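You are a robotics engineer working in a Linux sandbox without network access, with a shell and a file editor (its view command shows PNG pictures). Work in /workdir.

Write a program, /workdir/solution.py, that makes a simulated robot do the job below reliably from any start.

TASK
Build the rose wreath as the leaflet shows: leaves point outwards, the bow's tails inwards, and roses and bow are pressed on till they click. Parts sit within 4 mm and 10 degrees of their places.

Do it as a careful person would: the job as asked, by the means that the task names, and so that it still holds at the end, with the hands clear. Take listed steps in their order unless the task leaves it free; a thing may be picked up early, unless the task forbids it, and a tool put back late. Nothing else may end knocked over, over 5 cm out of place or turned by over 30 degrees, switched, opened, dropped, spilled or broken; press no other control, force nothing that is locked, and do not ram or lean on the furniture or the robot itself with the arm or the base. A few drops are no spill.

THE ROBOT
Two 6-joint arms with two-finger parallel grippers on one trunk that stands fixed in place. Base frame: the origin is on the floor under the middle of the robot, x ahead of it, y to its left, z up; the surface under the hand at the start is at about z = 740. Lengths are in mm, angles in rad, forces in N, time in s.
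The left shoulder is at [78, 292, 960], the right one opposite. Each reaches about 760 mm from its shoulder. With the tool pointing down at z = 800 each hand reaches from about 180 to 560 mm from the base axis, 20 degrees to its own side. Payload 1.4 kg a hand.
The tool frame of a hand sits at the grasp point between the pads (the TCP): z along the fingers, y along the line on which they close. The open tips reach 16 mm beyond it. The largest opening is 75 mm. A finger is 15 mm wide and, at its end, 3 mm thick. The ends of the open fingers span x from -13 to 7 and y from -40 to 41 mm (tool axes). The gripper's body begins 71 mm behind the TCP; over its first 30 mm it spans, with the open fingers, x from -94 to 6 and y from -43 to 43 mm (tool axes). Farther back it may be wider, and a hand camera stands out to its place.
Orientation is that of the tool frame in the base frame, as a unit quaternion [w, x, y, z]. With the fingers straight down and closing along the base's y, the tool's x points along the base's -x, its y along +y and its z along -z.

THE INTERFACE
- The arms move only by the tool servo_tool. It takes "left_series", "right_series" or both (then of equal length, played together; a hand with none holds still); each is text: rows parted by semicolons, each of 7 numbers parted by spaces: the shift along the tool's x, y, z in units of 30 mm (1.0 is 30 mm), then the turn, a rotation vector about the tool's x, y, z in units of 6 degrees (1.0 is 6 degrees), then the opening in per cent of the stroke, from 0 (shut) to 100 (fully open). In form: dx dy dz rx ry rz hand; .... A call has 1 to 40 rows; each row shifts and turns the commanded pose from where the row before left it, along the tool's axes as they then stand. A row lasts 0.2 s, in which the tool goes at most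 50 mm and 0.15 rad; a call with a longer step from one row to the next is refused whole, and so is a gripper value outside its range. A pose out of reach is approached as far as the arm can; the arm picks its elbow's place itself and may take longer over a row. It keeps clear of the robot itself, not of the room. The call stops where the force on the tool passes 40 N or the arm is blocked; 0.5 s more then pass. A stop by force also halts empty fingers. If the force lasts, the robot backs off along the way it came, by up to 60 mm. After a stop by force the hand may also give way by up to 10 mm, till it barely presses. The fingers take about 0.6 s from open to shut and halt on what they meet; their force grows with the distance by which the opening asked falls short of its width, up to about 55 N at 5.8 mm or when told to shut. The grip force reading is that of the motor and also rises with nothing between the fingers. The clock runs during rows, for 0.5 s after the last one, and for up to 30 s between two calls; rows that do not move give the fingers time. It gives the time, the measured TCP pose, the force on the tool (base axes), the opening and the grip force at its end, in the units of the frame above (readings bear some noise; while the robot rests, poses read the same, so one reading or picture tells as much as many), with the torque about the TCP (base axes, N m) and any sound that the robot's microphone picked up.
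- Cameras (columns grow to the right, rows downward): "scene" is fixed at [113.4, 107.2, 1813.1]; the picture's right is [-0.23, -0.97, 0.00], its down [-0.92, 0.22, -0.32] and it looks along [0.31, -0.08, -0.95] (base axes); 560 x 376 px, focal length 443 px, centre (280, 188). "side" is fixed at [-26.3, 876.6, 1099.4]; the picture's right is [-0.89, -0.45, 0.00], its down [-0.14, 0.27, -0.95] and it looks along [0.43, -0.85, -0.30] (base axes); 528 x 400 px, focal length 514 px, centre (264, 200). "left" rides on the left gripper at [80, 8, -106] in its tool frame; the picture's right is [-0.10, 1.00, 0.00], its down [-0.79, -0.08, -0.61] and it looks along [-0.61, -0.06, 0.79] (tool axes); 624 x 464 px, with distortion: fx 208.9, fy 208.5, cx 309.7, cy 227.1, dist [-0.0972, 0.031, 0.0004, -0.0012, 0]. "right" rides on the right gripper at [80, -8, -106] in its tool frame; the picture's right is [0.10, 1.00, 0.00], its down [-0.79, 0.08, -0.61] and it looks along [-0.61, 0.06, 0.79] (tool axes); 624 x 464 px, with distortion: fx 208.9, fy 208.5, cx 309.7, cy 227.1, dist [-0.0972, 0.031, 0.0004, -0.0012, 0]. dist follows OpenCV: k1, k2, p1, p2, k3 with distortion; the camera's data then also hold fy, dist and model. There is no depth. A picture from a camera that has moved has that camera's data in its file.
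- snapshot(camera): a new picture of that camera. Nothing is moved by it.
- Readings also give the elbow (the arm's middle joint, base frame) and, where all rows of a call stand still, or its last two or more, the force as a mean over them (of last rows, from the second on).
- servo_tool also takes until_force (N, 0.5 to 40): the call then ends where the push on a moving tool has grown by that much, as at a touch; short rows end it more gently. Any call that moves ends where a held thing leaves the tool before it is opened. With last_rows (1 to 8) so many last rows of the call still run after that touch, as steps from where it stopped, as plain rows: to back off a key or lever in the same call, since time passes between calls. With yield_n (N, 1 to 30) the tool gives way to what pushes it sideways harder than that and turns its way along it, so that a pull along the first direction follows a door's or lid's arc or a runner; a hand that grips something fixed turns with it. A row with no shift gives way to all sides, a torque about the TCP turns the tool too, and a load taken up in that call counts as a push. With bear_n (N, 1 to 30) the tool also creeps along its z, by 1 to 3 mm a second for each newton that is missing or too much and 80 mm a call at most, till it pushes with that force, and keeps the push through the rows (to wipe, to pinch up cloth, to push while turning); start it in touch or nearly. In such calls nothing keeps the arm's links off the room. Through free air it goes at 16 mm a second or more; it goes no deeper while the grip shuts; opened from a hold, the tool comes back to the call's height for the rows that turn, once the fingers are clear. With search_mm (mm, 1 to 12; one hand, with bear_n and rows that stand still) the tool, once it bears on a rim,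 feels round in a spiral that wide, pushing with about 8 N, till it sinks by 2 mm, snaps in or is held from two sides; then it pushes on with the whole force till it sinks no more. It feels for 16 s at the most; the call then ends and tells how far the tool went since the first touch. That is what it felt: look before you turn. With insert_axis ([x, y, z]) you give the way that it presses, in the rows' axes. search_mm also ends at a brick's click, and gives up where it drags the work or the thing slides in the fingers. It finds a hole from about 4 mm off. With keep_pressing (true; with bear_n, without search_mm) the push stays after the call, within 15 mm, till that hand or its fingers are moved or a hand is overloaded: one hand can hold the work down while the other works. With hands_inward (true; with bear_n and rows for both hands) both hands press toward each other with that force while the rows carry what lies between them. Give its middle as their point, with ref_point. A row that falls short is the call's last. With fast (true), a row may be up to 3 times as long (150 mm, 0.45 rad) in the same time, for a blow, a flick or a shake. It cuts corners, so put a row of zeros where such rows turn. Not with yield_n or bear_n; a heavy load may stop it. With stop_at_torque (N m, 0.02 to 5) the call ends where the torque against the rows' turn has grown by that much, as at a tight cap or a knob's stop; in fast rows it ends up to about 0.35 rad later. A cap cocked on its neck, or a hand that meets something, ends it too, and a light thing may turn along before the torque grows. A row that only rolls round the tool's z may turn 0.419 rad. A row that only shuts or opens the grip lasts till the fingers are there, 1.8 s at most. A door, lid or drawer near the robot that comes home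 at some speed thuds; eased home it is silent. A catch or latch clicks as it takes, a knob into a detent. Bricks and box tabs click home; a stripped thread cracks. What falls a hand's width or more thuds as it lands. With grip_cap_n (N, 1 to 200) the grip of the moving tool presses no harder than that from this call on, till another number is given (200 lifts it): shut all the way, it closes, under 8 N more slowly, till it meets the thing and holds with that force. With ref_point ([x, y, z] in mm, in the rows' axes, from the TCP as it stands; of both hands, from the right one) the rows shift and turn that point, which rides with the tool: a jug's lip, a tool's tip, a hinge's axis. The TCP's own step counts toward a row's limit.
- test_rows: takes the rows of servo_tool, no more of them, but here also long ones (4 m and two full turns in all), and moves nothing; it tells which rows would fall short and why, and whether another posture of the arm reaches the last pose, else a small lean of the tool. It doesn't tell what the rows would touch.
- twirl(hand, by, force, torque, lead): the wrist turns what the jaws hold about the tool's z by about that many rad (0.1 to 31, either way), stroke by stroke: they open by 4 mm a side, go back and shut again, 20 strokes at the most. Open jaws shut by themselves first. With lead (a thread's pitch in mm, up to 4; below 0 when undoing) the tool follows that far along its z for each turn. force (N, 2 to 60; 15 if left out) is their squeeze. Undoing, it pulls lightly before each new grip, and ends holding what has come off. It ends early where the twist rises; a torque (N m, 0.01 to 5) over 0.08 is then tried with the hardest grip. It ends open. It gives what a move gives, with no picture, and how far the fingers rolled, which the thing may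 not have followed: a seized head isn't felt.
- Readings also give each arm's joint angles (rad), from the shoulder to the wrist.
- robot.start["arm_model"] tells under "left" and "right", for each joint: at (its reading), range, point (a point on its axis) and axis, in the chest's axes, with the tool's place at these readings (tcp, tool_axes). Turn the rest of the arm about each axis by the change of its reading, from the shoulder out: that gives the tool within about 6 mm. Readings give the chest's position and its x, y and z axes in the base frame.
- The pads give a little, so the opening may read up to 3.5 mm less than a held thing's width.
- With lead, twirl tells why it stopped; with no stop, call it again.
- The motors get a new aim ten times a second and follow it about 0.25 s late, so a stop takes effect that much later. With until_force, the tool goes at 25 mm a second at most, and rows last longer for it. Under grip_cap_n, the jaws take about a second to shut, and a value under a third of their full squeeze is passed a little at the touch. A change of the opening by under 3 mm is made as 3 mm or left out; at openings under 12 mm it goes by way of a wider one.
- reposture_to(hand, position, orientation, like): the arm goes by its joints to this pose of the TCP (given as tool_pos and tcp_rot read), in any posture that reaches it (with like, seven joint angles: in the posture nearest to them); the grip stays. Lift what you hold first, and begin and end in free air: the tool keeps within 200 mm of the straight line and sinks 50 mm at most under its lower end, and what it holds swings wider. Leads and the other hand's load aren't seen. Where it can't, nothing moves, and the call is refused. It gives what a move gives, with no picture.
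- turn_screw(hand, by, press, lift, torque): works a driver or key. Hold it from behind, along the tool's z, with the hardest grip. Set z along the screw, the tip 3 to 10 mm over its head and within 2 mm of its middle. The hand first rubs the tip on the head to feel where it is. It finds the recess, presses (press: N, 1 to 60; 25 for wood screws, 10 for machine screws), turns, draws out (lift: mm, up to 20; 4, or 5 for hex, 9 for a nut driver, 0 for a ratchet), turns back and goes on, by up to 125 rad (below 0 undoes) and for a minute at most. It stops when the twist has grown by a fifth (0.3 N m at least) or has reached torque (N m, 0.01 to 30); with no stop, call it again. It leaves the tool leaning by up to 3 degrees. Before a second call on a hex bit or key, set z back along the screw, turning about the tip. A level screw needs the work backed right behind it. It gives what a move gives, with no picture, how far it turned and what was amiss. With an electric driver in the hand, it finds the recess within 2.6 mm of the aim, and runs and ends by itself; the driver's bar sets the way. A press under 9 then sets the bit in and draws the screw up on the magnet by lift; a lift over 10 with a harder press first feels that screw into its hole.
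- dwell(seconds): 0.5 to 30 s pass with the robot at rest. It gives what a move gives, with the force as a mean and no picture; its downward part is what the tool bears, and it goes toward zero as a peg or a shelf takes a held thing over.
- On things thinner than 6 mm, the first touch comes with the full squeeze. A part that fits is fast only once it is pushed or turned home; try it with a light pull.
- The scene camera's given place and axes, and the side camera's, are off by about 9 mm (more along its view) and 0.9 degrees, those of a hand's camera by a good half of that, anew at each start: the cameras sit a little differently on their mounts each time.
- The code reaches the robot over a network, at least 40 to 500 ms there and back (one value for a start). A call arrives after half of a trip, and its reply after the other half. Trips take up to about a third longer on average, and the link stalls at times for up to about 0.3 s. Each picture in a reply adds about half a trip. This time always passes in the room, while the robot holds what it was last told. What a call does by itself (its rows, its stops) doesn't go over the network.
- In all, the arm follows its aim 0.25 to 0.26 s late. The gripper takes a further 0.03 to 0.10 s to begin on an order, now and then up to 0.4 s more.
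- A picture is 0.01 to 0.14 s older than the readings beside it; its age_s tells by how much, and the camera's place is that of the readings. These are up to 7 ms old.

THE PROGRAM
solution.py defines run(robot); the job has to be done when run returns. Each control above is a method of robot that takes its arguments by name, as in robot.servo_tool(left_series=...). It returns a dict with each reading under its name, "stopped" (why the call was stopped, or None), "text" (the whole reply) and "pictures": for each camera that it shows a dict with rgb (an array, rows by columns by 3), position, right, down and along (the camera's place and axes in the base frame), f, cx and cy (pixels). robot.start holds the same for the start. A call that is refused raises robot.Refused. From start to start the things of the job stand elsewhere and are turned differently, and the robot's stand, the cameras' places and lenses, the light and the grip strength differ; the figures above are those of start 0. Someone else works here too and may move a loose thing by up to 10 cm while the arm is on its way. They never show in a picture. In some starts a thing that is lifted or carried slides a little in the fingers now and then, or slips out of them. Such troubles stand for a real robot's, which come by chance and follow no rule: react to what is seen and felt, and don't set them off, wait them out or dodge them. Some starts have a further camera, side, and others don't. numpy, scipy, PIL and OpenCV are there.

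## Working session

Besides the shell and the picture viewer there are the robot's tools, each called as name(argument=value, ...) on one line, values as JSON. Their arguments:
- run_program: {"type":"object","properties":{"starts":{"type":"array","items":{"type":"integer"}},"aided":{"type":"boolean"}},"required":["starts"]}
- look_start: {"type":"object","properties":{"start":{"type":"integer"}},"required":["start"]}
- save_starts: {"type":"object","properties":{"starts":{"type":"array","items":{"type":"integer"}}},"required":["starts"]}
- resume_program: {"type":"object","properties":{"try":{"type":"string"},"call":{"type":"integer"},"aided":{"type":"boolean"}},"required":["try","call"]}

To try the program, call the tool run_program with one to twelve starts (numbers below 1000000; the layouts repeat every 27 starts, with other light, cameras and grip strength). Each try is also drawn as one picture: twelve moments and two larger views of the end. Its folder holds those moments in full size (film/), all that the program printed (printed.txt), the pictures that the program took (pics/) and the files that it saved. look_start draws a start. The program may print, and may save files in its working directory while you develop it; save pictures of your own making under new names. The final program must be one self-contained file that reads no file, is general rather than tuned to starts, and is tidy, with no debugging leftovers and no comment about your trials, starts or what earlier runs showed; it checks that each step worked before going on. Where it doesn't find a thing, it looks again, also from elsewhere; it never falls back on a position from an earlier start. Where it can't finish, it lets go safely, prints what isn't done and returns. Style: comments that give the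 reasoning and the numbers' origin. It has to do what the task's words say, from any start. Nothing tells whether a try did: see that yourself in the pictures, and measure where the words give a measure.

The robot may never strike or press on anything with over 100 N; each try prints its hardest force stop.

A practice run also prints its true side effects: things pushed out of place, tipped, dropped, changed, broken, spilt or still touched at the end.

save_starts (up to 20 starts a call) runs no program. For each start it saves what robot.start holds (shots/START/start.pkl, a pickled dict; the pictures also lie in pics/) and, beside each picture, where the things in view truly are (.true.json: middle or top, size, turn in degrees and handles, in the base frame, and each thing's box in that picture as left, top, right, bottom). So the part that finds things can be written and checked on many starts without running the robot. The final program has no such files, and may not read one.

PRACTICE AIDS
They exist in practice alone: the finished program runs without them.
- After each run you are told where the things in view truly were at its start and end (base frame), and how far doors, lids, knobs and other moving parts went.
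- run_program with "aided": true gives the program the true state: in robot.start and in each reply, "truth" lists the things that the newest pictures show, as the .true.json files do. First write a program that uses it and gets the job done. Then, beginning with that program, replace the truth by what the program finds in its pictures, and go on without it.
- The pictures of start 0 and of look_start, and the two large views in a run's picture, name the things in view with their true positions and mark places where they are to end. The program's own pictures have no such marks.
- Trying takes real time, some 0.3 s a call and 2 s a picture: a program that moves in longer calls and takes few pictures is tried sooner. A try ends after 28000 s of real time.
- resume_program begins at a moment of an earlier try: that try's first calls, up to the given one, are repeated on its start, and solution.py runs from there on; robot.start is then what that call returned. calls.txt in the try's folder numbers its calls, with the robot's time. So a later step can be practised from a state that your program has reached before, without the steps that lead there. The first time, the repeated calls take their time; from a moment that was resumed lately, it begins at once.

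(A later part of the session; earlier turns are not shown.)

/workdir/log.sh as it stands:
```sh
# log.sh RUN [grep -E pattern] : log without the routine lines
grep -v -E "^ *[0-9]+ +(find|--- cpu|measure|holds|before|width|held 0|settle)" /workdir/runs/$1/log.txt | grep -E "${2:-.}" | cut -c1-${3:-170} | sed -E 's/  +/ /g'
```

```bash
cd /workdir && for s in 0 1 2; do echo == $s; ./log.sh 036_start$s "arc |!!|SETB|witn|BRING|missing|held" 130; tail -1 runs/036_start$s/log.txt; done
```

```text
== 0
 127 missing []
 142 BRING 3.7 seat None [362.2 341.7 778.9] lean 2 room 0.51
 156 SETBACK the looped arc has been moved
 174 SETBACK the looped arc is not where it was
 190 BRING 0.0 seat (0, 0) [466.7 53.5 757.3] lean 1 room 0.26
 216 BRING 11.9 seat None [610.3 162.5 767.7] lean 19 room 0.26
 248 BRING 0.4 seat (1, 0) [345.6 142.6 758.7] lean 38 room 0.74
 254 witness (np.float64(1.0781275553885021), np.float64(0.0), np.float64(214.99999999999997), array([ 0.2, -0.8, 0.6])) own [
 264 arc over -1 [-0.4 0.4 -0. ] [ 0.2 1. 15.6]
 267 arc down [0.3 0.5 5. ] [ 0.7 -0. 1.9]
 296 BRING 0.0 seat (3, 0) [389.5 -5.5 757.1] lean 0 room 0.30
 302 witness (np.float64(1.9145940388168776), np.float64(0.0), np.float64(390.00000000000017), array([ 0.3, -0.8, 0.5])) own [
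 314 arc over 1 [-0.4 -0.4 0. ] [ 0.1 -0.8 15.8]
 317 arc down [-0.8 1. 6.2] [-0.2 0.3 1.3]
 344 BRING 0.2 seat (2, 0) [315. 53.8 763.2] lean 21 room 0.33
 347 witness None own [-0.1 0.1 1. ]
 363 arc over -1 [-0.3 -0.4 -0. ] [-0.8 0.2 15.5]
 365 arc down [ 2. -0.8 12.4] [ 2.1 1.5 21.6] [ 0.1 -1.1 3.8]
 382 arc over -1 [-0.3 -0.4 -0. ] [-0.1 0.3 15.6]
 384 arc down [ 1.9 -1. 12.4] [-0.1 -1.5 20.4] [ 0.7 -0.8 2.9]
 394 arc over -1 [-0.8 0. 0. ] [ 1.2 0.3 15.7]
 396 arc down [ 4.1 -0.9 13.9] [-0.7 -3.6 21.7] [-1.1 0.4 4. ]
 404 arc over -1 [-0.3 -1.2 0. ] [-0.6 1.2 16.2]
 406 arc down [ 4.6 -0. 13.8] [ 0.7 -3.9 20.8] [ 1.1 -2.2 4.2]
 414 arc over -1 [0.3 0.5 0. ] [ 0.8 -0.3 15.9]
 416 arc down [ 2. -1.2 12.6] [-1.6 -1.6 20.9] [ 0.2 -0.7 2.9]
 428 arc over -1 [-1.5 -0.6 0. ] [ 0.7 1.2 16.2]
 430 arc down [ 4.5 0.1 13.9] [-0.4 -4. 22.1] [ 0.1 -0.4 3.6]
 434 arc over -1 [ 0.8 -1.1 0. ] [-1. -0.6 16.4]
 436 arc down [0.1 0.7 7.4] [ 0.6 -1.1 16.6] [ 0.5 -0.1 1.6]
 451 arc over 1 [-0.7 1.8 0. ] [-0.5 -1.9 15.8]
 453 arc down [-0.1 -0.5 8.3] [-1.7 -2.4 9.2] [-3.9 5.4 1.1]
 457 SETBACK the plain arc does not sit in its place
 461 --- cpu 75 real 453 mem 637
== 1
 49 missing []
 71 BRING 10.7 seat None [498.7 -69.7 762.6] lean 11 room 0.25
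 100 BRING 3.8 seat None [ 429.3 -164.4 778.3] lean 17 room 0.36
 123 BRING 0.6 seat (0, 0) [513.5 92.4 757.4] lean 45 room 0.26
 154 held 29 [-3.4 9.2 -3.2 10.6 8.8 0.1] [93.] [427.]
 157 SETBACK the plain arc was not gripped well
 173 BRING 6.7 seat None [638.8 200.2 793.2] lean 36 room 0.21
 199 BRING 0.6 seat (1, 0) [427.4 185.6 758.7] lean 45 room 0.61
 203 witness (np.float64(1.2014760705413543), np.float64(0.0), np.float64(215.00000000000006), array([-0.3, -0.8, 0.5])) own [
 228 arc over -1 [-0.4 0.4 0. ] [-0.1 0.3 16.2]
 231 arc down [-0.7 -1. 7.7] [0.4 0.2 2.3]
 257 BRING 0.0 seat (3, 0) [432.8 25.5 758.9] lean 7 room 0.33
 261 witness (np.float64(1.8571004386565995), np.float64(0.0), np.float64(390.00000000000006), array([ 0.3, -0.8, 0.5])) own [
 278 arc over 1 [-0.4 -0.3 0. ] [-0.2 0. 15.8]
 281 arc down [-1.1 -0.1 4. ] [-0.8 0.7 1.6]
 303 BRING 3.7 seat None [474.2 365.2 771.9] lean 0 room 0.50
 324 BRING 0.0 seat (2, 0) [357.3 107.1 757.8] lean 1 room 0.63
 330 witness (np.float64(2.1229861066769633), np.float64(0.0), np.float64(390.00000000000006), array([-0.8, -0.4, 0.5])) own [
 351 arc over -1 [-0.3 -0.4 -0. ] [-0.4 0.8 15.5]
 354 arc down [-0.1 -0. 9. ] [ 5.4 3.4 17.7] [ 0.3 -0. 3.4]
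 363 arc over 1 [-0.3 0.4 0. ] [ 0.3 -0.2 16. ]
 366 arc down [ 0.5 -0.5 5.1] [0.2 0.4 5.6] [-3.5 3.2 0.7]
 371 --- cpu 53 real 370 mem 513
== 2
 169 missing ['leaf']
 186 BRING 5.0 seat None [345.1 -44.8 759.4] lean 4 room 0.46
 212 BRING 0.6 seat (0, 0) [555.3 166.9 758. ] lean 45 room 0.64
 239 BRING 0.3 seat (1, 0) [462.6 175. 760.1] lean 15 room 0.22
 243 witness (np.float64(1.6610879638797675), np.float64(0.0), np.float64(319.99999999999994), array([ 0.4, -0.7, 0.6])) own [
 268 arc over -1 [-0.5 0.1 0. ] [ 0.3 -0.5 17.5]
 271 arc down [-0.5 1.2 10.8] [1.1 1.4 3.4]
 288 arc over -1 [-0.5 0.1 0. ] [-0. -0. 15.6]
 291 arc down [-0.2 2.1 11.6] [-1. 1.1 4.3]
 303 arc over -1 [-0.9 0.5 0. ] [ 0.1 1.1 15.8]
 306 arc down [-0. 1.5 11.5] [1.6 0.7 4.1]
 320 arc over -1 [-0.4 -0.7 0. ] [-1.7 0.1 15.8]
 323 arc down [-0.2 0.4 8. ] [0.7 0.2 1.8]
 344 BRING 0.3 seat (3, 0) [535.6 29.6 758.7] lean 30 room 0.20
 349 witness (np.float64(2.439613423063064), np.float64(0.0), np.float64(390.00000000000006), array([ 0.2, -0.9, 0.4])) own [-
 372 arc over 1 [-0.1 -0.5 -0. ] [-0.2 0.3 15.7]
 375 arc down [ 0.2 -0.2 10.2] [-0.1 -0.3 2.1]
 397 BRING 0.3 seat (2, 0) [428.3 68.2 759.2] lean 30 room 0.70
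 401 witness (np.float64(1.5651883707781422), np.float64(0.0), np.float64(319.99999999999994), array([-0.6, -0.5, 0.6])) own [
 417 arc over -1 [-0.1 -0.5 0. ] [ 0.5 -0.1 16.5]
 420 arc down [-0.5 0. 8.2] [-1.4 0.4 17.1] [ 0.2 -0.8 2.1]
 425 arc over 1 [-0.5 0.1 0. ] [-0.3 -0.5 16.6]
 428 arc down [-2.9 1. 11.6] [ 1.6 5.5 14.4] [-3.9 2.6 1.8]
 436 arc over -1 [-0.6 -0.1 0. ] [ 1. 0.2 15.1]
 439 arc down [-0.4 0. 8.3] [ 2. 3. 17.5] [0.2 0.6 1.8]
 455 arc over 1 [-0.4 -0.7 0. ] [ 0.7 0.1 16.2]
 458 arc down [ 0.4 -0.7 9.3] [-0.1 1. 10. ] [-4.4 2.9 1.1]
 463 --- cpu 71 real 456 mem 513
```

```bash
cd /workdir && f(){ awk -v a=$2 -v b=$3 '$1>=a && $1<=b' runs/$1/log.txt | grep -v -E "cpu|settle" | cut -c1-170 | sed -E 's/  +/ /g'; }; f 036_start0 200 248; f 036_start0 453 461; echo; f 036_start1 135 199; echo; grep find runs/036_start2/log.txt | cut -c1-75 | sed -E 's/  +/ /g' | grep -v "quality 0.[678]" | head -30
```

```text
 203 FETCH plain [360.1 465.2 765.4] tilt 0
 207 plan 0.1 left grip 0 cost 0.1 lean 0 room 0.63 at [361.1 465.1 765.2]
 210 before [ 0.4 0.3 -0.1] [457.] [531.]
 214 width 33.6 34.6 [-0.5 0.5 0.6]
 216 held 0 [ 0.7 1.4 1.6 0.7 0.7 -3.1] [406.] [468.]
 216 BRING 11.9 seat None [610.3 162.5 767.7] lean 19 room 0.26
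 229 FETCH plain [606.4 161.7 764.1] tilt 19
 233 plan 2.0 left grip 4 cost 1.2 lean 38 room 0.29 at [607. 162.3 751.1]
 236 before [-0.1 -1. 0.5] [213.] [263.]
 246 width 33.2 34.6 [-1. 0.7 0.7]
 248 held 0 [-0.1 0.4 -0.3 -0.2 0.5 -0.2] [214.] [240.]
 248 BRING 0.4 seat (1, 0) [345.6 142.6 758.7] lean 38 room 0.74
 453 measure [-0. 0. 0.1 -0.2 0. -0. ] [327.] [368.] ring 0.82 [-0.6 0.6 -0.1] [-1.2 0.2 -0.2] [-0.1 0.1 -0.1]
 453 arc down [-0.1 -0.5 8.3] [-1.7 -2.4 9.2] [-3.9 5.4 1.1]
 457 measure [ 2.1 -0.3 -3.4 -1.4 -0.1 0.5] [298.] [386.] ring 0.85 [ 1.6 -0.3 0.9] [ 1. -0.7 0.7] [1.7 0.4 0.8]
 457 holds plain 2 [-0.5 0.2 5. ] [ 1.1 -0.4 1.3]
 457 SETBACK the plain arc does not sit in its place
 457 FETCH plain [318.5 78.6 756.8] tilt 1
 461 holds plain 2 [ 0. 0.2 -1. ] [0.1 0.5 1.4]

 136 FETCH plain [614.5 331.6 764.5] tilt 30
 140 plan 10.6 left grip 4 cost 4.2 lean 27 room 0.09 at [609.2 330.5 764.8]
 143 before [ 0. 0.7 -0.2] [211.] [280.]
 152 width 35.3 34.6 [-0.5 1.3 -0.7]
 154 held 29 [-3.4 9.2 -3.2 10.6 8.8 0.1] [93.] [427.]
 157 SETBACK the plain arc was not gripped well
 157 FETCH plain [607. 332.2 761. ] tilt 18
 162 plan 6.3 left grip 4 cost 3.1 lean 35 room 0.08 at [612.5 332.6 763.7]
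 166 before [-0.5 -0.3 -0.4] [233.] [296.]
 171 width 33.6 34.6 [ 0.1 -0.9 0.9]
 173 held 0 [ 1.4 -0.5 3.8 -4.6 0.3 -0.3] [214.] [251.]
 173 BRING 6.7 seat None [638.8 200.2 793.2] lean 36 room 0.21
 181 FETCH plain [683. 186.4 776.2] tilt 18
 185 plan 1.4 left grip 0 cost 0.2 lean 45 room 0.24 at [679.4 188.9 752.6]
 188 before [ 0.5 -1.2 -0.3] [303.] [361.]
 197 width 33.6 34.6 [-1.4 0. -0.4]
 199 held 0 [-0.2 0.8 -1.3 -0.7 0.4 -0.2] [274.] [333.]
 199 BRING 0.6 seat (1, 0) [427.4 185.6 758.7] lean 45 room 0.61

 37 find white [ 600 -360] heat 0.66 quality 0.58 [(0.58, 'w', 4), (0.5
 37 find white [380 680] heat 0.65 quality 0.27 [(0.19, 'w', 61), (0.01
 37 find white [300 670] heat 0.62 quality 0.28 [(0.26, 'w', 62), (0.26
 37 find white [520 690] heat 0.61 quality 0.23 [(0.16, 'w', 73), (0.14
 37 find leaf [535 -65] heat 0.44 quality 0.26 [(0.26, 'l', 131), (0.21
 37 find leaf [610 320] heat 0.20 quality 0.03 [(0.0, 'l', 8), (0.0, 'l
 37 find leaf [ 500 -700] heat 0.20 quality 0.48 [(0.48, 'l', 33), (0.4
 37 find leaf [570 260] heat 0.18 quality 0.11 [(0.0, 'l', 5), (0.11, '
 51 find leaf [535 -65] heat 0.44 quality 0.24 close [(0.24, 'l', 78)]
 58 find leaf [610 320] heat 0.20 quality 0.13 close [(0.08, 'l', 4), (0
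 69 find leaf [ 500 -700] heat 0.20 quality 0.26 close [(0.26, 'l', 26),
 78 find leaf [570 260] heat 0.18 quality 0.05 close [(0.0, 'l', 77), (0
 99 find None [535 -65] heat 0.44 quality 0.00 [(0.0, 'l', 77), (0.05, 
 99 find leaf [ 500 -700] heat 0.14 quality 0.49 [(0.3, 'l', 12), (0.37
 99 find leaf [600 55] heat 0.14 quality 0.00 [(0.0, 'l', 100), (0.0, 
 105 find leaf [535 -65] heat 0.44 quality 0.41 close [(0.41, 'l', 117), 
 115 find leaf [ 500 -700] heat 0.14 quality 0.35 close [(0.24, 'l', 22),
 124 find leaf [600 55] heat 0.14 quality 0.18 close [(0.12, 'l', 32), (
 145 find leaf [535 -65] heat 0.47 quality 0.41 [(0.41, 'l', 77), (0.38,
 145 find leaf [590 85] heat 0.14 quality 0.00 [(0.0, 'l', 106), (0.0, 
 145 find leaf [ 500 -700] heat 0.13 quality 0.44 [(0.4, 'l', 35), (0.4,
 151 find leaf [535 -65] heat 0.47 quality 0.41 close [(0.41, 'l', 117), 
 158 find leaf [590 85] heat 0.14 quality 0.05 close [(0.02, 'l', 50), (
 169 find leaf [ 500 -700] heat 0.13 quality 0.34 close [(0.26, 'l', 15),
```

```bash
cd /workdir && ls && wc -l src/*.py
```

```text
ba.py
ba_run.py
build.py
cal1.py
cal2.py
cal3.py
dev.py
ed.py
exps
findtest.py
fing.py
fit_leaf.py
fit_rb.py
kin0.py
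lib.py
log.sh
montage.py
pics
plot.py
raw.py
reach.py
reach2.py
rect.py
runs
seen.py
shapefit.py
shapes0.py
shots
solution.py
src
src_old1
start0
tmp
truth.py
v.py
views.py
wit.py
   186 src/a_base.py
   191 src/b_arm.py
   308 src/c_vision.py
   134 src/d_shapes.py
   128 src/e_calib.py
   102 src/f_space.py
   178 src/fa_find.py
   197 src/g_grasps.py
   243 src/h_bench.py
   135 src/i_wreath.py
   166 src/j_fitting.py
   239 src/k_build.py
  2207 total
34 7
res 0.162 4672 tw=2.93(0.08) tt=1.21(0.31) tl=11.31(0.28) cw=3.43(0.08) ct=1.46(0.08) ch=8.50(0.01) x0=-1.07(0.23) y0=1.66(0.26) z0=7.49(0.39) phi=0.32(0.01) L=48.16(0.37) h1=27.25(5.77) h2=-16.24(5.87) h3=1.59(4.37) W=9.39(0.07) pw=0.85(0.01) qw=0.83(0.03) fold=0.14(0.17) fold2=-0.04(0.25) r0=-0.01(0.01) r1=0.04(0.06) bend=-1.00(0.14)
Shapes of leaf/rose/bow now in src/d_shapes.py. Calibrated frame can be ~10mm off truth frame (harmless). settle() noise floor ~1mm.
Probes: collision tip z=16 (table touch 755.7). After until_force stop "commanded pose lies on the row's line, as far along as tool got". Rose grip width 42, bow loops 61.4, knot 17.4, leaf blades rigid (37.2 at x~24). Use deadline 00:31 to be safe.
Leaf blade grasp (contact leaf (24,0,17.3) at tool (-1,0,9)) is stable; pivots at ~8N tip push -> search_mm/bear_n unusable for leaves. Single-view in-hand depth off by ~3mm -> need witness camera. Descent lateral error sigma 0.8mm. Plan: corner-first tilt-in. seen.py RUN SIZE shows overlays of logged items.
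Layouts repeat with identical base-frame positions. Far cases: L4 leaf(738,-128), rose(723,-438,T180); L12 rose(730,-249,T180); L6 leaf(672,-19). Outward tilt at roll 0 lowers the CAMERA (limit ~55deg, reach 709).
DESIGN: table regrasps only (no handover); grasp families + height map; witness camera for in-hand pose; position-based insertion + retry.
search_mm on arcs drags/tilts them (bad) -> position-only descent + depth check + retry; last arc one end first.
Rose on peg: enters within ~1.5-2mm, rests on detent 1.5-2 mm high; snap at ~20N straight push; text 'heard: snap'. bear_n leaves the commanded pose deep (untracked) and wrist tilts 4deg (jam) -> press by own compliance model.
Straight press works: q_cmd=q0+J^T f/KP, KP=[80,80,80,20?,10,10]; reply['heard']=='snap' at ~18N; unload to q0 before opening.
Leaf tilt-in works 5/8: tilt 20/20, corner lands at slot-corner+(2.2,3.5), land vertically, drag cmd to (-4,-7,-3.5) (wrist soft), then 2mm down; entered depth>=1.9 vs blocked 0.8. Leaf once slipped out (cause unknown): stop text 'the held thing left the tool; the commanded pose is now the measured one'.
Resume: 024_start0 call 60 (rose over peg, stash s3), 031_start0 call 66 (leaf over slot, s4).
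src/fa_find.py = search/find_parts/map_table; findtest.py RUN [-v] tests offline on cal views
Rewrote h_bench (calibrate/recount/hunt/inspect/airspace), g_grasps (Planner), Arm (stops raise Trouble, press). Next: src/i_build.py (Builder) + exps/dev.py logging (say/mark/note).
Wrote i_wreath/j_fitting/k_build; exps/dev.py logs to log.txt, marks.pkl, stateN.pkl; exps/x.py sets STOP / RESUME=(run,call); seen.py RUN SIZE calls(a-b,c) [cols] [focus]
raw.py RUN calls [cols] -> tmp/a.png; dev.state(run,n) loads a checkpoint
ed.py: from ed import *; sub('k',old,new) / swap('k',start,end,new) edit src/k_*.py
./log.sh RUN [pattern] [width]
```

```bash
cd /workdir && cat src/a_base.py src/b_arm.py
```

```text
import contextlib
import copy
import functools
import itertools
import re

import cv2
import numpy as np
from scipy.linalg import block_diag
from scipy.spatial.transform import Rotation

def say(*a): pass  #DEV
def mark(*a, **k): pass  #DEV
def note(*a): pass  #DEV
def checkpoint(*a): pass  #DEV
# Lengths are in mm and angles in rad; a pose is a 4x4 matrix.
DEG = np.pi / 180
UP = np.array([0.0, 0.0, 1.0])
TABLE, BOARD_TOP = 740.0, 754.0
TOOL_DOWN = np.diag([-1.0, 1.0, -1.0])  # fingers straight down, closing along the base's y


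# ---------------------------------------------------------------- geometry

def rot(vector):
    return cv2.Rodrigues(np.asarray(vector, float))[0]


def rotvec(R):
    return Rotation.from_matrix(R).as_rotvec()


def rot_x(angle):
    return rot([angle, 0, 0])


def rot_y(angle):
    return rot([0, angle, 0])


def rot_z(angle):
    return rot([0, 0, angle])


def pose(R=None, p=(0, 0, 0)):
    T = np.eye(4)
    if R is not None:
        T[:3, :3] = R
    T[:3, 3] = p
    return T


def inv(T):
    return pose(T[:3, :3].T, -T[:3, :3].T @ T[:3, 3])


def apply(T, points):
    return np.asarray(points, float) @ T[:3, :3].T + T[:3, 3]


def shifted(T, offset):
    return pose(T[:3, :3], T[:3, 3] + offset)


def unit(v):
    return v / np.maximum(np.linalg.norm(v, axis=-1, keepdims=True), 1e-9)


def wrap(angle):
    return (angle + np.pi) % (2 * np.pi) - np.pi


def gap(A, B):
    """Distance and angle between two poses."""
    return np.linalg.norm(A[:3, 3] - B[:3, 3]), np.linalg.norm(rotvec(A[:3, :3].T @ B[:3, :3]))


def nudge(T, move, pivot):
    """Turn a pose about a pivot by move[3:], then shift it by move[:3]."""
    R = rot(move[3:])
    return pose(R, pivot - R @ pivot + move[:3]) @ T


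def twist(A, B, pivot):
    """The move that nudges A into B."""
    D = B @ inv(A)
    return np.r_[apply(D, pivot) - pivot, rotvec(D[:3, :3])]


def screws(axes, points, pivot):
    """The moves at a pivot that unit turns about some axes make, as columns."""
    return np.vstack([np.cross(axes, pivot - points).T, np.transpose(axes)])


def freedoms(T, pivot):
    """The moves at a pivot that unit shifts along, and unit turns about, a frame's own axes make."""
    return np.hstack([np.vstack([T[:3, :3], np.zeros((3, 3))]), screws(T[:3, :3].T, T[:3, 3], pivot)])


def small(move):
    return pose(rot(move[3:]), move[:3])


def heading_of(T):
    return np.arctan2(T[1, 0], T[0, 0])


def between(A, B, share):
    turn = rot(rotvec(B[:3, :3] @ A[:3, :3].T) * share)
    return pose(turn @ A[:3, :3], A[:3, 3] + share * (B[:3, 3] - A[:3, 3]))


def line(A, B, step):
    """Poses from A (left out) to B, at most a step and 0.12 rad apart."""
    distance, angle = gap(A, B)
    count = int(max(distance / step, angle / 0.12)) + 1
    return np.array([between(A, B, (i + 1) / count) for i in range(count)])


class Kinematics:
    """One arm: a yaw joint, three parallel pitch joints, a sideways wrist joint and a roll."""

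    JOINTS = [0, 1, 3, 4, 5, 6]  # the third of the seven readings is always zero
    SQUARE = np.array([0, 0, 1, 1, 1, 0]) * np.pi / 2  # arm straight ahead, tool straight down

    def __init__(self, model, chest):
        self.at = np.array(model["at"])[self.JOINTS]
        self.points = np.array(model["point"])[self.JOINTS] + chest
        self.axes = unit(np.array(model["axis"])[self.JOINTS])
        self.tool = pose(Rotation.from_matrix(np.array(model["tool_axes"]).T).as_matrix(), np.array(model["tcp"]) + chest)
        self.low, self.high = np.array(model["range"])[self.JOINTS].T
        # Restate the arm in its square posture, in which the inverse has a closed form.
        tool, self.points, axes = self.chain(self.SQUARE)
        self.at, self.axes, self.tool = self.SQUARE, np.round(axes), pose(TOOL_DOWN, tool[:3, 3])
        self.signs = self.axes.sum(1)
        self.foot = self.points[0, :2]
        wrist = np.array([self.points[5, 0], self.foot[1], self.points[4, 2]])
        self.wrist_in_tool = apply(inv(self.tool), wrist)
        plane = np.c_[self.points[1:4, 0] - self.foot[0], self.points[1:4, 2]]
        self.shoulder = plane[0]
        self.links = np.array([plane[1] - plane[0], plane[2] - plane[1], [wrist[0] - self.foot[0], wrist[2]] - plane[2]])

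    def chain(self, q):
        """The tool's pose, and a point on and the direction of each joint's axis."""
        T, points, axes = np.eye(4), [], []
        for point, axis, angle in zip(self.points, self.axes, q - self.at):
            points.append(apply(T, point))
            axes.append(T[:3, :3] @ axis)
            R = rot(axis * angle)
            T = T @ pose(R, point - R @ point)
        return T @ self.tool, np.array(points), np.array(axes)

    def forward(self, q):
        return self.chain(q)[0]

    def jacobian(self, q):
        T, points, axes = self.chain(q)
        return screws(axes, points, T[:3, 3])

    def inverse(self, T):
        """Joint angles for one pose or a stack of them; NaN where the arm is too short."""
        R, p = T[..., :3, :3], T[..., :3, 3]
        wrist = p + R @ self.wrist_in_tool
        dx, dy = wrist[..., 0] - self.foot[0], wrist[..., 1] - self.foot[1]
        azimuth = np.arctan2(dy, dx)
        c, s = np.cos(azimuth)[..., None], np.sin(azimuth)[..., None]
        M = R @ TOOL_DOWN
        row_x, row_y, row_z = c * M[..., 0, :] + s * M[..., 1, :], c * M[..., 1, :] - s * M[..., 0, :], M[..., 2, :]
        lean = -np.arcsin(np.clip(row_y[..., 2], -1, 1))
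        pitch = np.arctan2(row_x[..., 2], row_z[..., 2])
        roll = np.arctan2(row_y[..., 0], row_y[..., 1])
        lengths = np.linalg.norm(self.links, axis=1)
        rests = np.arctan2(self.links[:, 0], self.links[:, 1])
        out = np.hypot(dx, dy) - lengths[2] * np.sin(rests[2] + pitch) - self.shoulder[0]
        up = wrist[..., 2] - lengths[2] * np.cos(rests[2] + pitch) - self.shoulder[1]
        with np.errstate(invalid="ignore"):
            bend = np.arccos((out ** 2 + up ** 2 - lengths[0] ** 2 - lengths[1] ** 2) / (2 * lengths[0] * lengths[1]))
        upper = np.arctan2(out, up) - np.arctan2(lengths[1] * np.sin(bend), lengths[0] + lengths[1] * np.cos(bend))
        first, second = upper - rests[0], bend - rests[1] + rests[0]
        return np.stack([azimuth, first, second, pitch - first - second, lean, roll], -1) * self.signs + self.at

    def margin(self, q):
        """How far the joints are from their stops, and the elbow from stretched out (below 0: out of reach)."""
        stretched = self.at[2] - np.arctan2(*self.links[1]) + np.arctan2(*self.links[0])
        room = np.minimum(np.minimum(q - self.low, self.high - q).min(-1), (q[..., 2] - stretched - 0.3) / 2)
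        return np.nan_to_num(room, nan=-1.0)
# ---------------------------------------------------------------- the arms

class Trouble(Exception):
    """A step did not work; it is begun again from a fresh look."""


class Arm:
    """One arm: where its tool truly is, and how to bring it to a place in spite of the friction in its joints."""

    # A joint only starts once its command leads by enough to break its friction, so it rests within a band
    # round the command.  Half widths and middles (reading minus command), from slow to-and-fro steps.
    BAND = np.array([7.5, 23.0, 14.0, 11.0, 11.0, 10.0]) / 1000
    BIAS = np.array([0.0, 0.0, 4.0, 0.0, 0.0, 0.0]) / 1000
    STIFFNESS = np.array([80.0, 80, 80, 20, 10, 10])  # N m per rad, from the torques read while pressing
    STILL = np.array([0.7, 0.7, 1.0, 1.5, 2.0, 4.0]) / 1000  # smaller joint moves (0.3 mm at the tool) are left out
    # The errors of the readings, as usual value and spread: six numbers each for the joints' zeros, their backlash
    # and their sag per metre of lever, and for the seats of the shoulder and of the camera.
    USUAL = np.r_[np.zeros(6), -0.003, -0.002, -0.0005, -0.0005, -0.0013, -0.0008, np.zeros(18)]
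    SPREAD = np.r_[[0.04] * 6, [0.0007] * 6, 1e-6, 0.02, 0.05, 0.05, 0.02, 1e-6,
                   4, 3, 4, 0.006, 0.018, 0.006, 5, 5, 6, 0.007, 0.007, 0.007]

    def __init__(self, robot, side):
        self.robot, self.side, self.sign = robot, side, 1 if side == "left" else -1
        self.kin = Kinematics(robot.start["arm_model"][side], np.array(robot.start["chest position"]))
        self.shoulder = pose(None, [*self.kin.foot, self.kin.shoulder[1]])
        self.errors = self.USUAL.copy()
        self.slack = np.zeros(6)  # the side of its backlash on which each joint lies, -1 to 1
        self.opening = 100.0
        self.load = self.hold = self.grasp = None  # the part in the fingers, its pose in the tool frame, and the grasp's number
        self.dropped = self.clicked = False
        self.parking = pose(rot_z(0.9 * self.sign) @ TOOL_DOWN, [200, 520 * self.sign, 930])  # out of the scene camera's way
        self.q = None
        self.take(robot.start)
        self.command = self.read
        self.mount = inv(self.read) @ camera_pose(robot.start["pictures"][side])

    # ---- where it is

    def take(self, reply):
        self.reply = reply
        w, x, y, z = reply[self.side + "_tcp_rot"]
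        self.note(pose(Rotation.from_quat([x, y, z, w]).as_matrix(), reply[self.side + "_tool_pos"]))
        self.width = reply[self.side + "_width"]
        self.force = np.array(reply.get(self.side + "_mean force", reply[self.side + "_ft_force"]))  #DEV
        self.clicked |= bool(re.search("snap|click", str(reply.get("heard"))))

    def note(self, read):
        q = self.kin.inverse(read)
        if self.q is not None:
            self.slack = np.clip(self.slack + (q - self.q) / 0.004, -1, 1)
        self.read, self.q = read, q

    def seat(self):
        return self.shoulder @ small(self.errors[18:24]) @ inv(self.shoulder)

    def bends(self, q, slack):
        """What each of the joints' 18 errors is multiplied by."""
        return np.array([np.ones(6), slack, self.kin.jacobian(q)[2] / 1000])

    def bend(self, q, slack):
        return (self.bends(q, slack) * self.errors[:18].reshape(3, 6)).sum(0)

    @property
    def tool(self):
        return self.seat() @ self.kin.forward(self.q + self.bend(self.q, self.slack))

    @property
    def eye(self):
        """The camera in the tool frame."""
        return self.mount @ small(self.errors[24:])

    def camera(self, q, slack):
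        """The camera's true pose at these readings, and its move for a unit of each error."""
        bends, seat = self.bends(q, slack), self.seat()
        tool, points, axes = self.kin.chain(q + (bends * self.errors[:18].reshape(3, 6)).sum(0))
        T = seat @ tool @ self.eye
        joints = screws(axes @ seat[:3, :3].T, apply(seat, points), T[:3, 3])
        return T, np.hstack([*(joints * bends[:, None]), freedoms(self.shoulder, T[:3, 3]), freedoms(T, T[:3, 3])])

    def posture(self, T):
        """Readings at which the tool truly has this pose (or these poses), without the backlash."""
        q = self.kin.inverse(inv(self.seat()) @ T)
        last = np.reshape(q, (-1, 6))[-1]
        return q - self.bend(np.where(np.isnan(last), self.q, last), np.zeros(6))

    def room(self, T):
        return self.kin.margin(self.posture(T))

    # ---- moving

    def send(self, poses):
        """Play commanded poses, cut into rows within the limits of 50 mm and 0.15 rad."""
        rows = [self.command]
        for T in poses:
            start = rows[-1]
            distance, angle = gap(start, T)
            count = int(max(distance / 48, angle / 0.145)) + 1
            rows += [between(start, T, (i + 1) / count) for i in range(count)]
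        for begin in range(1, len(rows), 40):
            series = []
            for T in rows[begin:begin + 40]:
                step = inv(self.command) @ T
                move = np.r_[step[:3, 3].round(1), rotvec(step[:3, :3]).round(3)]  # the robot keeps no finer steps
                series.append(" ".join(f"{x:.6f}" for x in [*move[:3] / 30, *move[3:] / (6 * DEG), self.opening]))
                self.command = self.command @ small(move)
            self.take(self.robot.servo_tool(**{self.side + "_series": "; ".join(series)}))
            if self.reply["stopped"]:
                self.stopped(rows[begin - 1:])

    def stopped(self, rows):
        """After a stop the command is the measured pose, or lies on that row's line as far along as the tool got."""
        why, self.command = self.reply["stopped"], self.read
        told = re.search(r"row (\d+)", why)
        if told and "measured" not in why:
            start, end = rows[min(int(told[1]), len(rows) - 1) - 1:][:2]
            way = unit(end[:3, 3] - start[:3, 3])
            self.command = shifted(start, way * ((self.read - start)[:3, 3] @ way))
        self.dropped |= "left the tool" in why
        raise Trouble(why)

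    def follow(self, path, lead=1.0, rest=2, touching=False):
        """Run through postures, each joint's command leading by its friction band."""
        if np.isnan(path).any():
            raise Trouble("a place is out of the %s arm's reach" % self.side)
        before = self.q
        held = np.clip(self.kin.inverse(self.command) - self.q + self.BIAS, -0.7 * self.BAND, 0.7 * self.BAND)
        poses, way, run = [], np.zeros(6), np.zeros(6)
        for q in path:
            moves = np.abs(q - before) > self.STILL
            turned = moves & (np.sign(q - before) != way)
            way = np.where(moves, np.sign(q - before), way)
            run = np.where(turned, 0, run) + np.where(moves, np.abs(q - before), 0)
            before = np.where(moves, q, before)
            poses.append(self.kin.forward(before - self.BIAS + np.where(way == 0, held, lead * way * self.BAND)))
        self.send(poses + poses[-1:] * rest)
        # The command is not reported.  A joint that has run rests at the edge of its band, which shows it.
        aim = self.kin.inverse(self.command)
        miss = self.q - self.BIAS + way * self.BAND - aim
        self.command = self.kin.forward(aim + np.where(run > 0.03, np.where(np.abs(miss) > 0.015, 0.7, 0.25) * miss, 0) * (not touching))

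    def go(self, T, within=None, step=40.0, touching=False):
        """Move along a straight line; with a tolerance, stop a little short and then settle."""
        if within is None or not self.near(T, 4):
            path = self.posture(line(self.tool, T, step))
            self.follow(path - self.errors[6:12] * np.sign(path[-1] - self.q), 1.0 if within is None else 0.85, touching=touching)
        if within is not None:
            self.settle(T, within)

    def near(self, T, within):
        distance, angle = gap(self.tool, T)
        return max(distance, 70 * angle) < within

    def settle(self, T, within):
        """Nudge each joint's command till the tool is near enough; a joint that must turn back first crosses its band."""
        goal, moved = self.posture(T), np.ones(6, bool)
        for _ in range(10):
            if self.near(T, within) or np.isnan(goal).any():
                break
            miss = goal - self.q - self.errors[6:12] * self.slack
            if _ > 5: say("      settle", (miss * 1000).round(), ((self.kin.inverse(self.command) - self.q + self.BIAS) * 1000).round(), self.force)  #DEV
            lead = self.kin.inverse(self.command) - self.q + self.BIAS
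            way, before = np.sign(miss), self.q
            pushed = np.maximum(way * lead + np.abs(miss) * 0.8 + np.where(moved, 0, 0.12 * self.BAND), 0.6 * self.BAND + 0.6 * np.abs(miss))
            wanted = np.abs(miss) > self.STILL * within * 1.2
            lead = np.where(wanted, way * np.minimum(pushed, 1.7 * self.BAND + np.abs(miss)), np.clip(lead, -0.7 * self.BAND, 0.7 * self.BAND))
            aim = self.kin.forward(self.q - self.BIAS + lead)
            self.send([between(self.command, aim, 0.7)] + [aim] * 3)
            moved = ~wanted | (way * (self.q - before) > 0.3 * np.abs(miss))

    def swing(self, T):
        """Move with all joints turning evenly, which never leaves their ranges."""
        goal = self.posture(T)
        count = int(np.abs((goal - self.q) * [1, 1, 1, 0.8, 0.6, 0.6]).max() / 0.07) + 1
        self.follow(np.linspace(self.q, goal, count + 1)[1:])

    def grip(self, width):
        self.opening = np.clip(width / 0.75, 0, 100)
        self.send([self.command] * 5)

    def press(self, point, forces):
        """Push a point of the held part straight down, harder and harder, till it clicks.

        Each joint is commanded just as far past its place as its share of the load needs, so the wrist does not tilt."""
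        rest = self.q
        read, joints, axes = self.kin.chain(rest)
        load = -screws(axes, joints, apply(read @ inv(self.tool), point))[2] / 1000 / self.STIFFNESS
        for force in forces:
            if not self.clicked:
                self.send([self.kin.forward(rest + force * load)] * 5)
                say('      press', force, self.force.round(1), ((self.q - rest) * 1000).round(), self.reply.get("heard"))  #DEV
        self.send([self.kin.forward(rest)] * 4)
```

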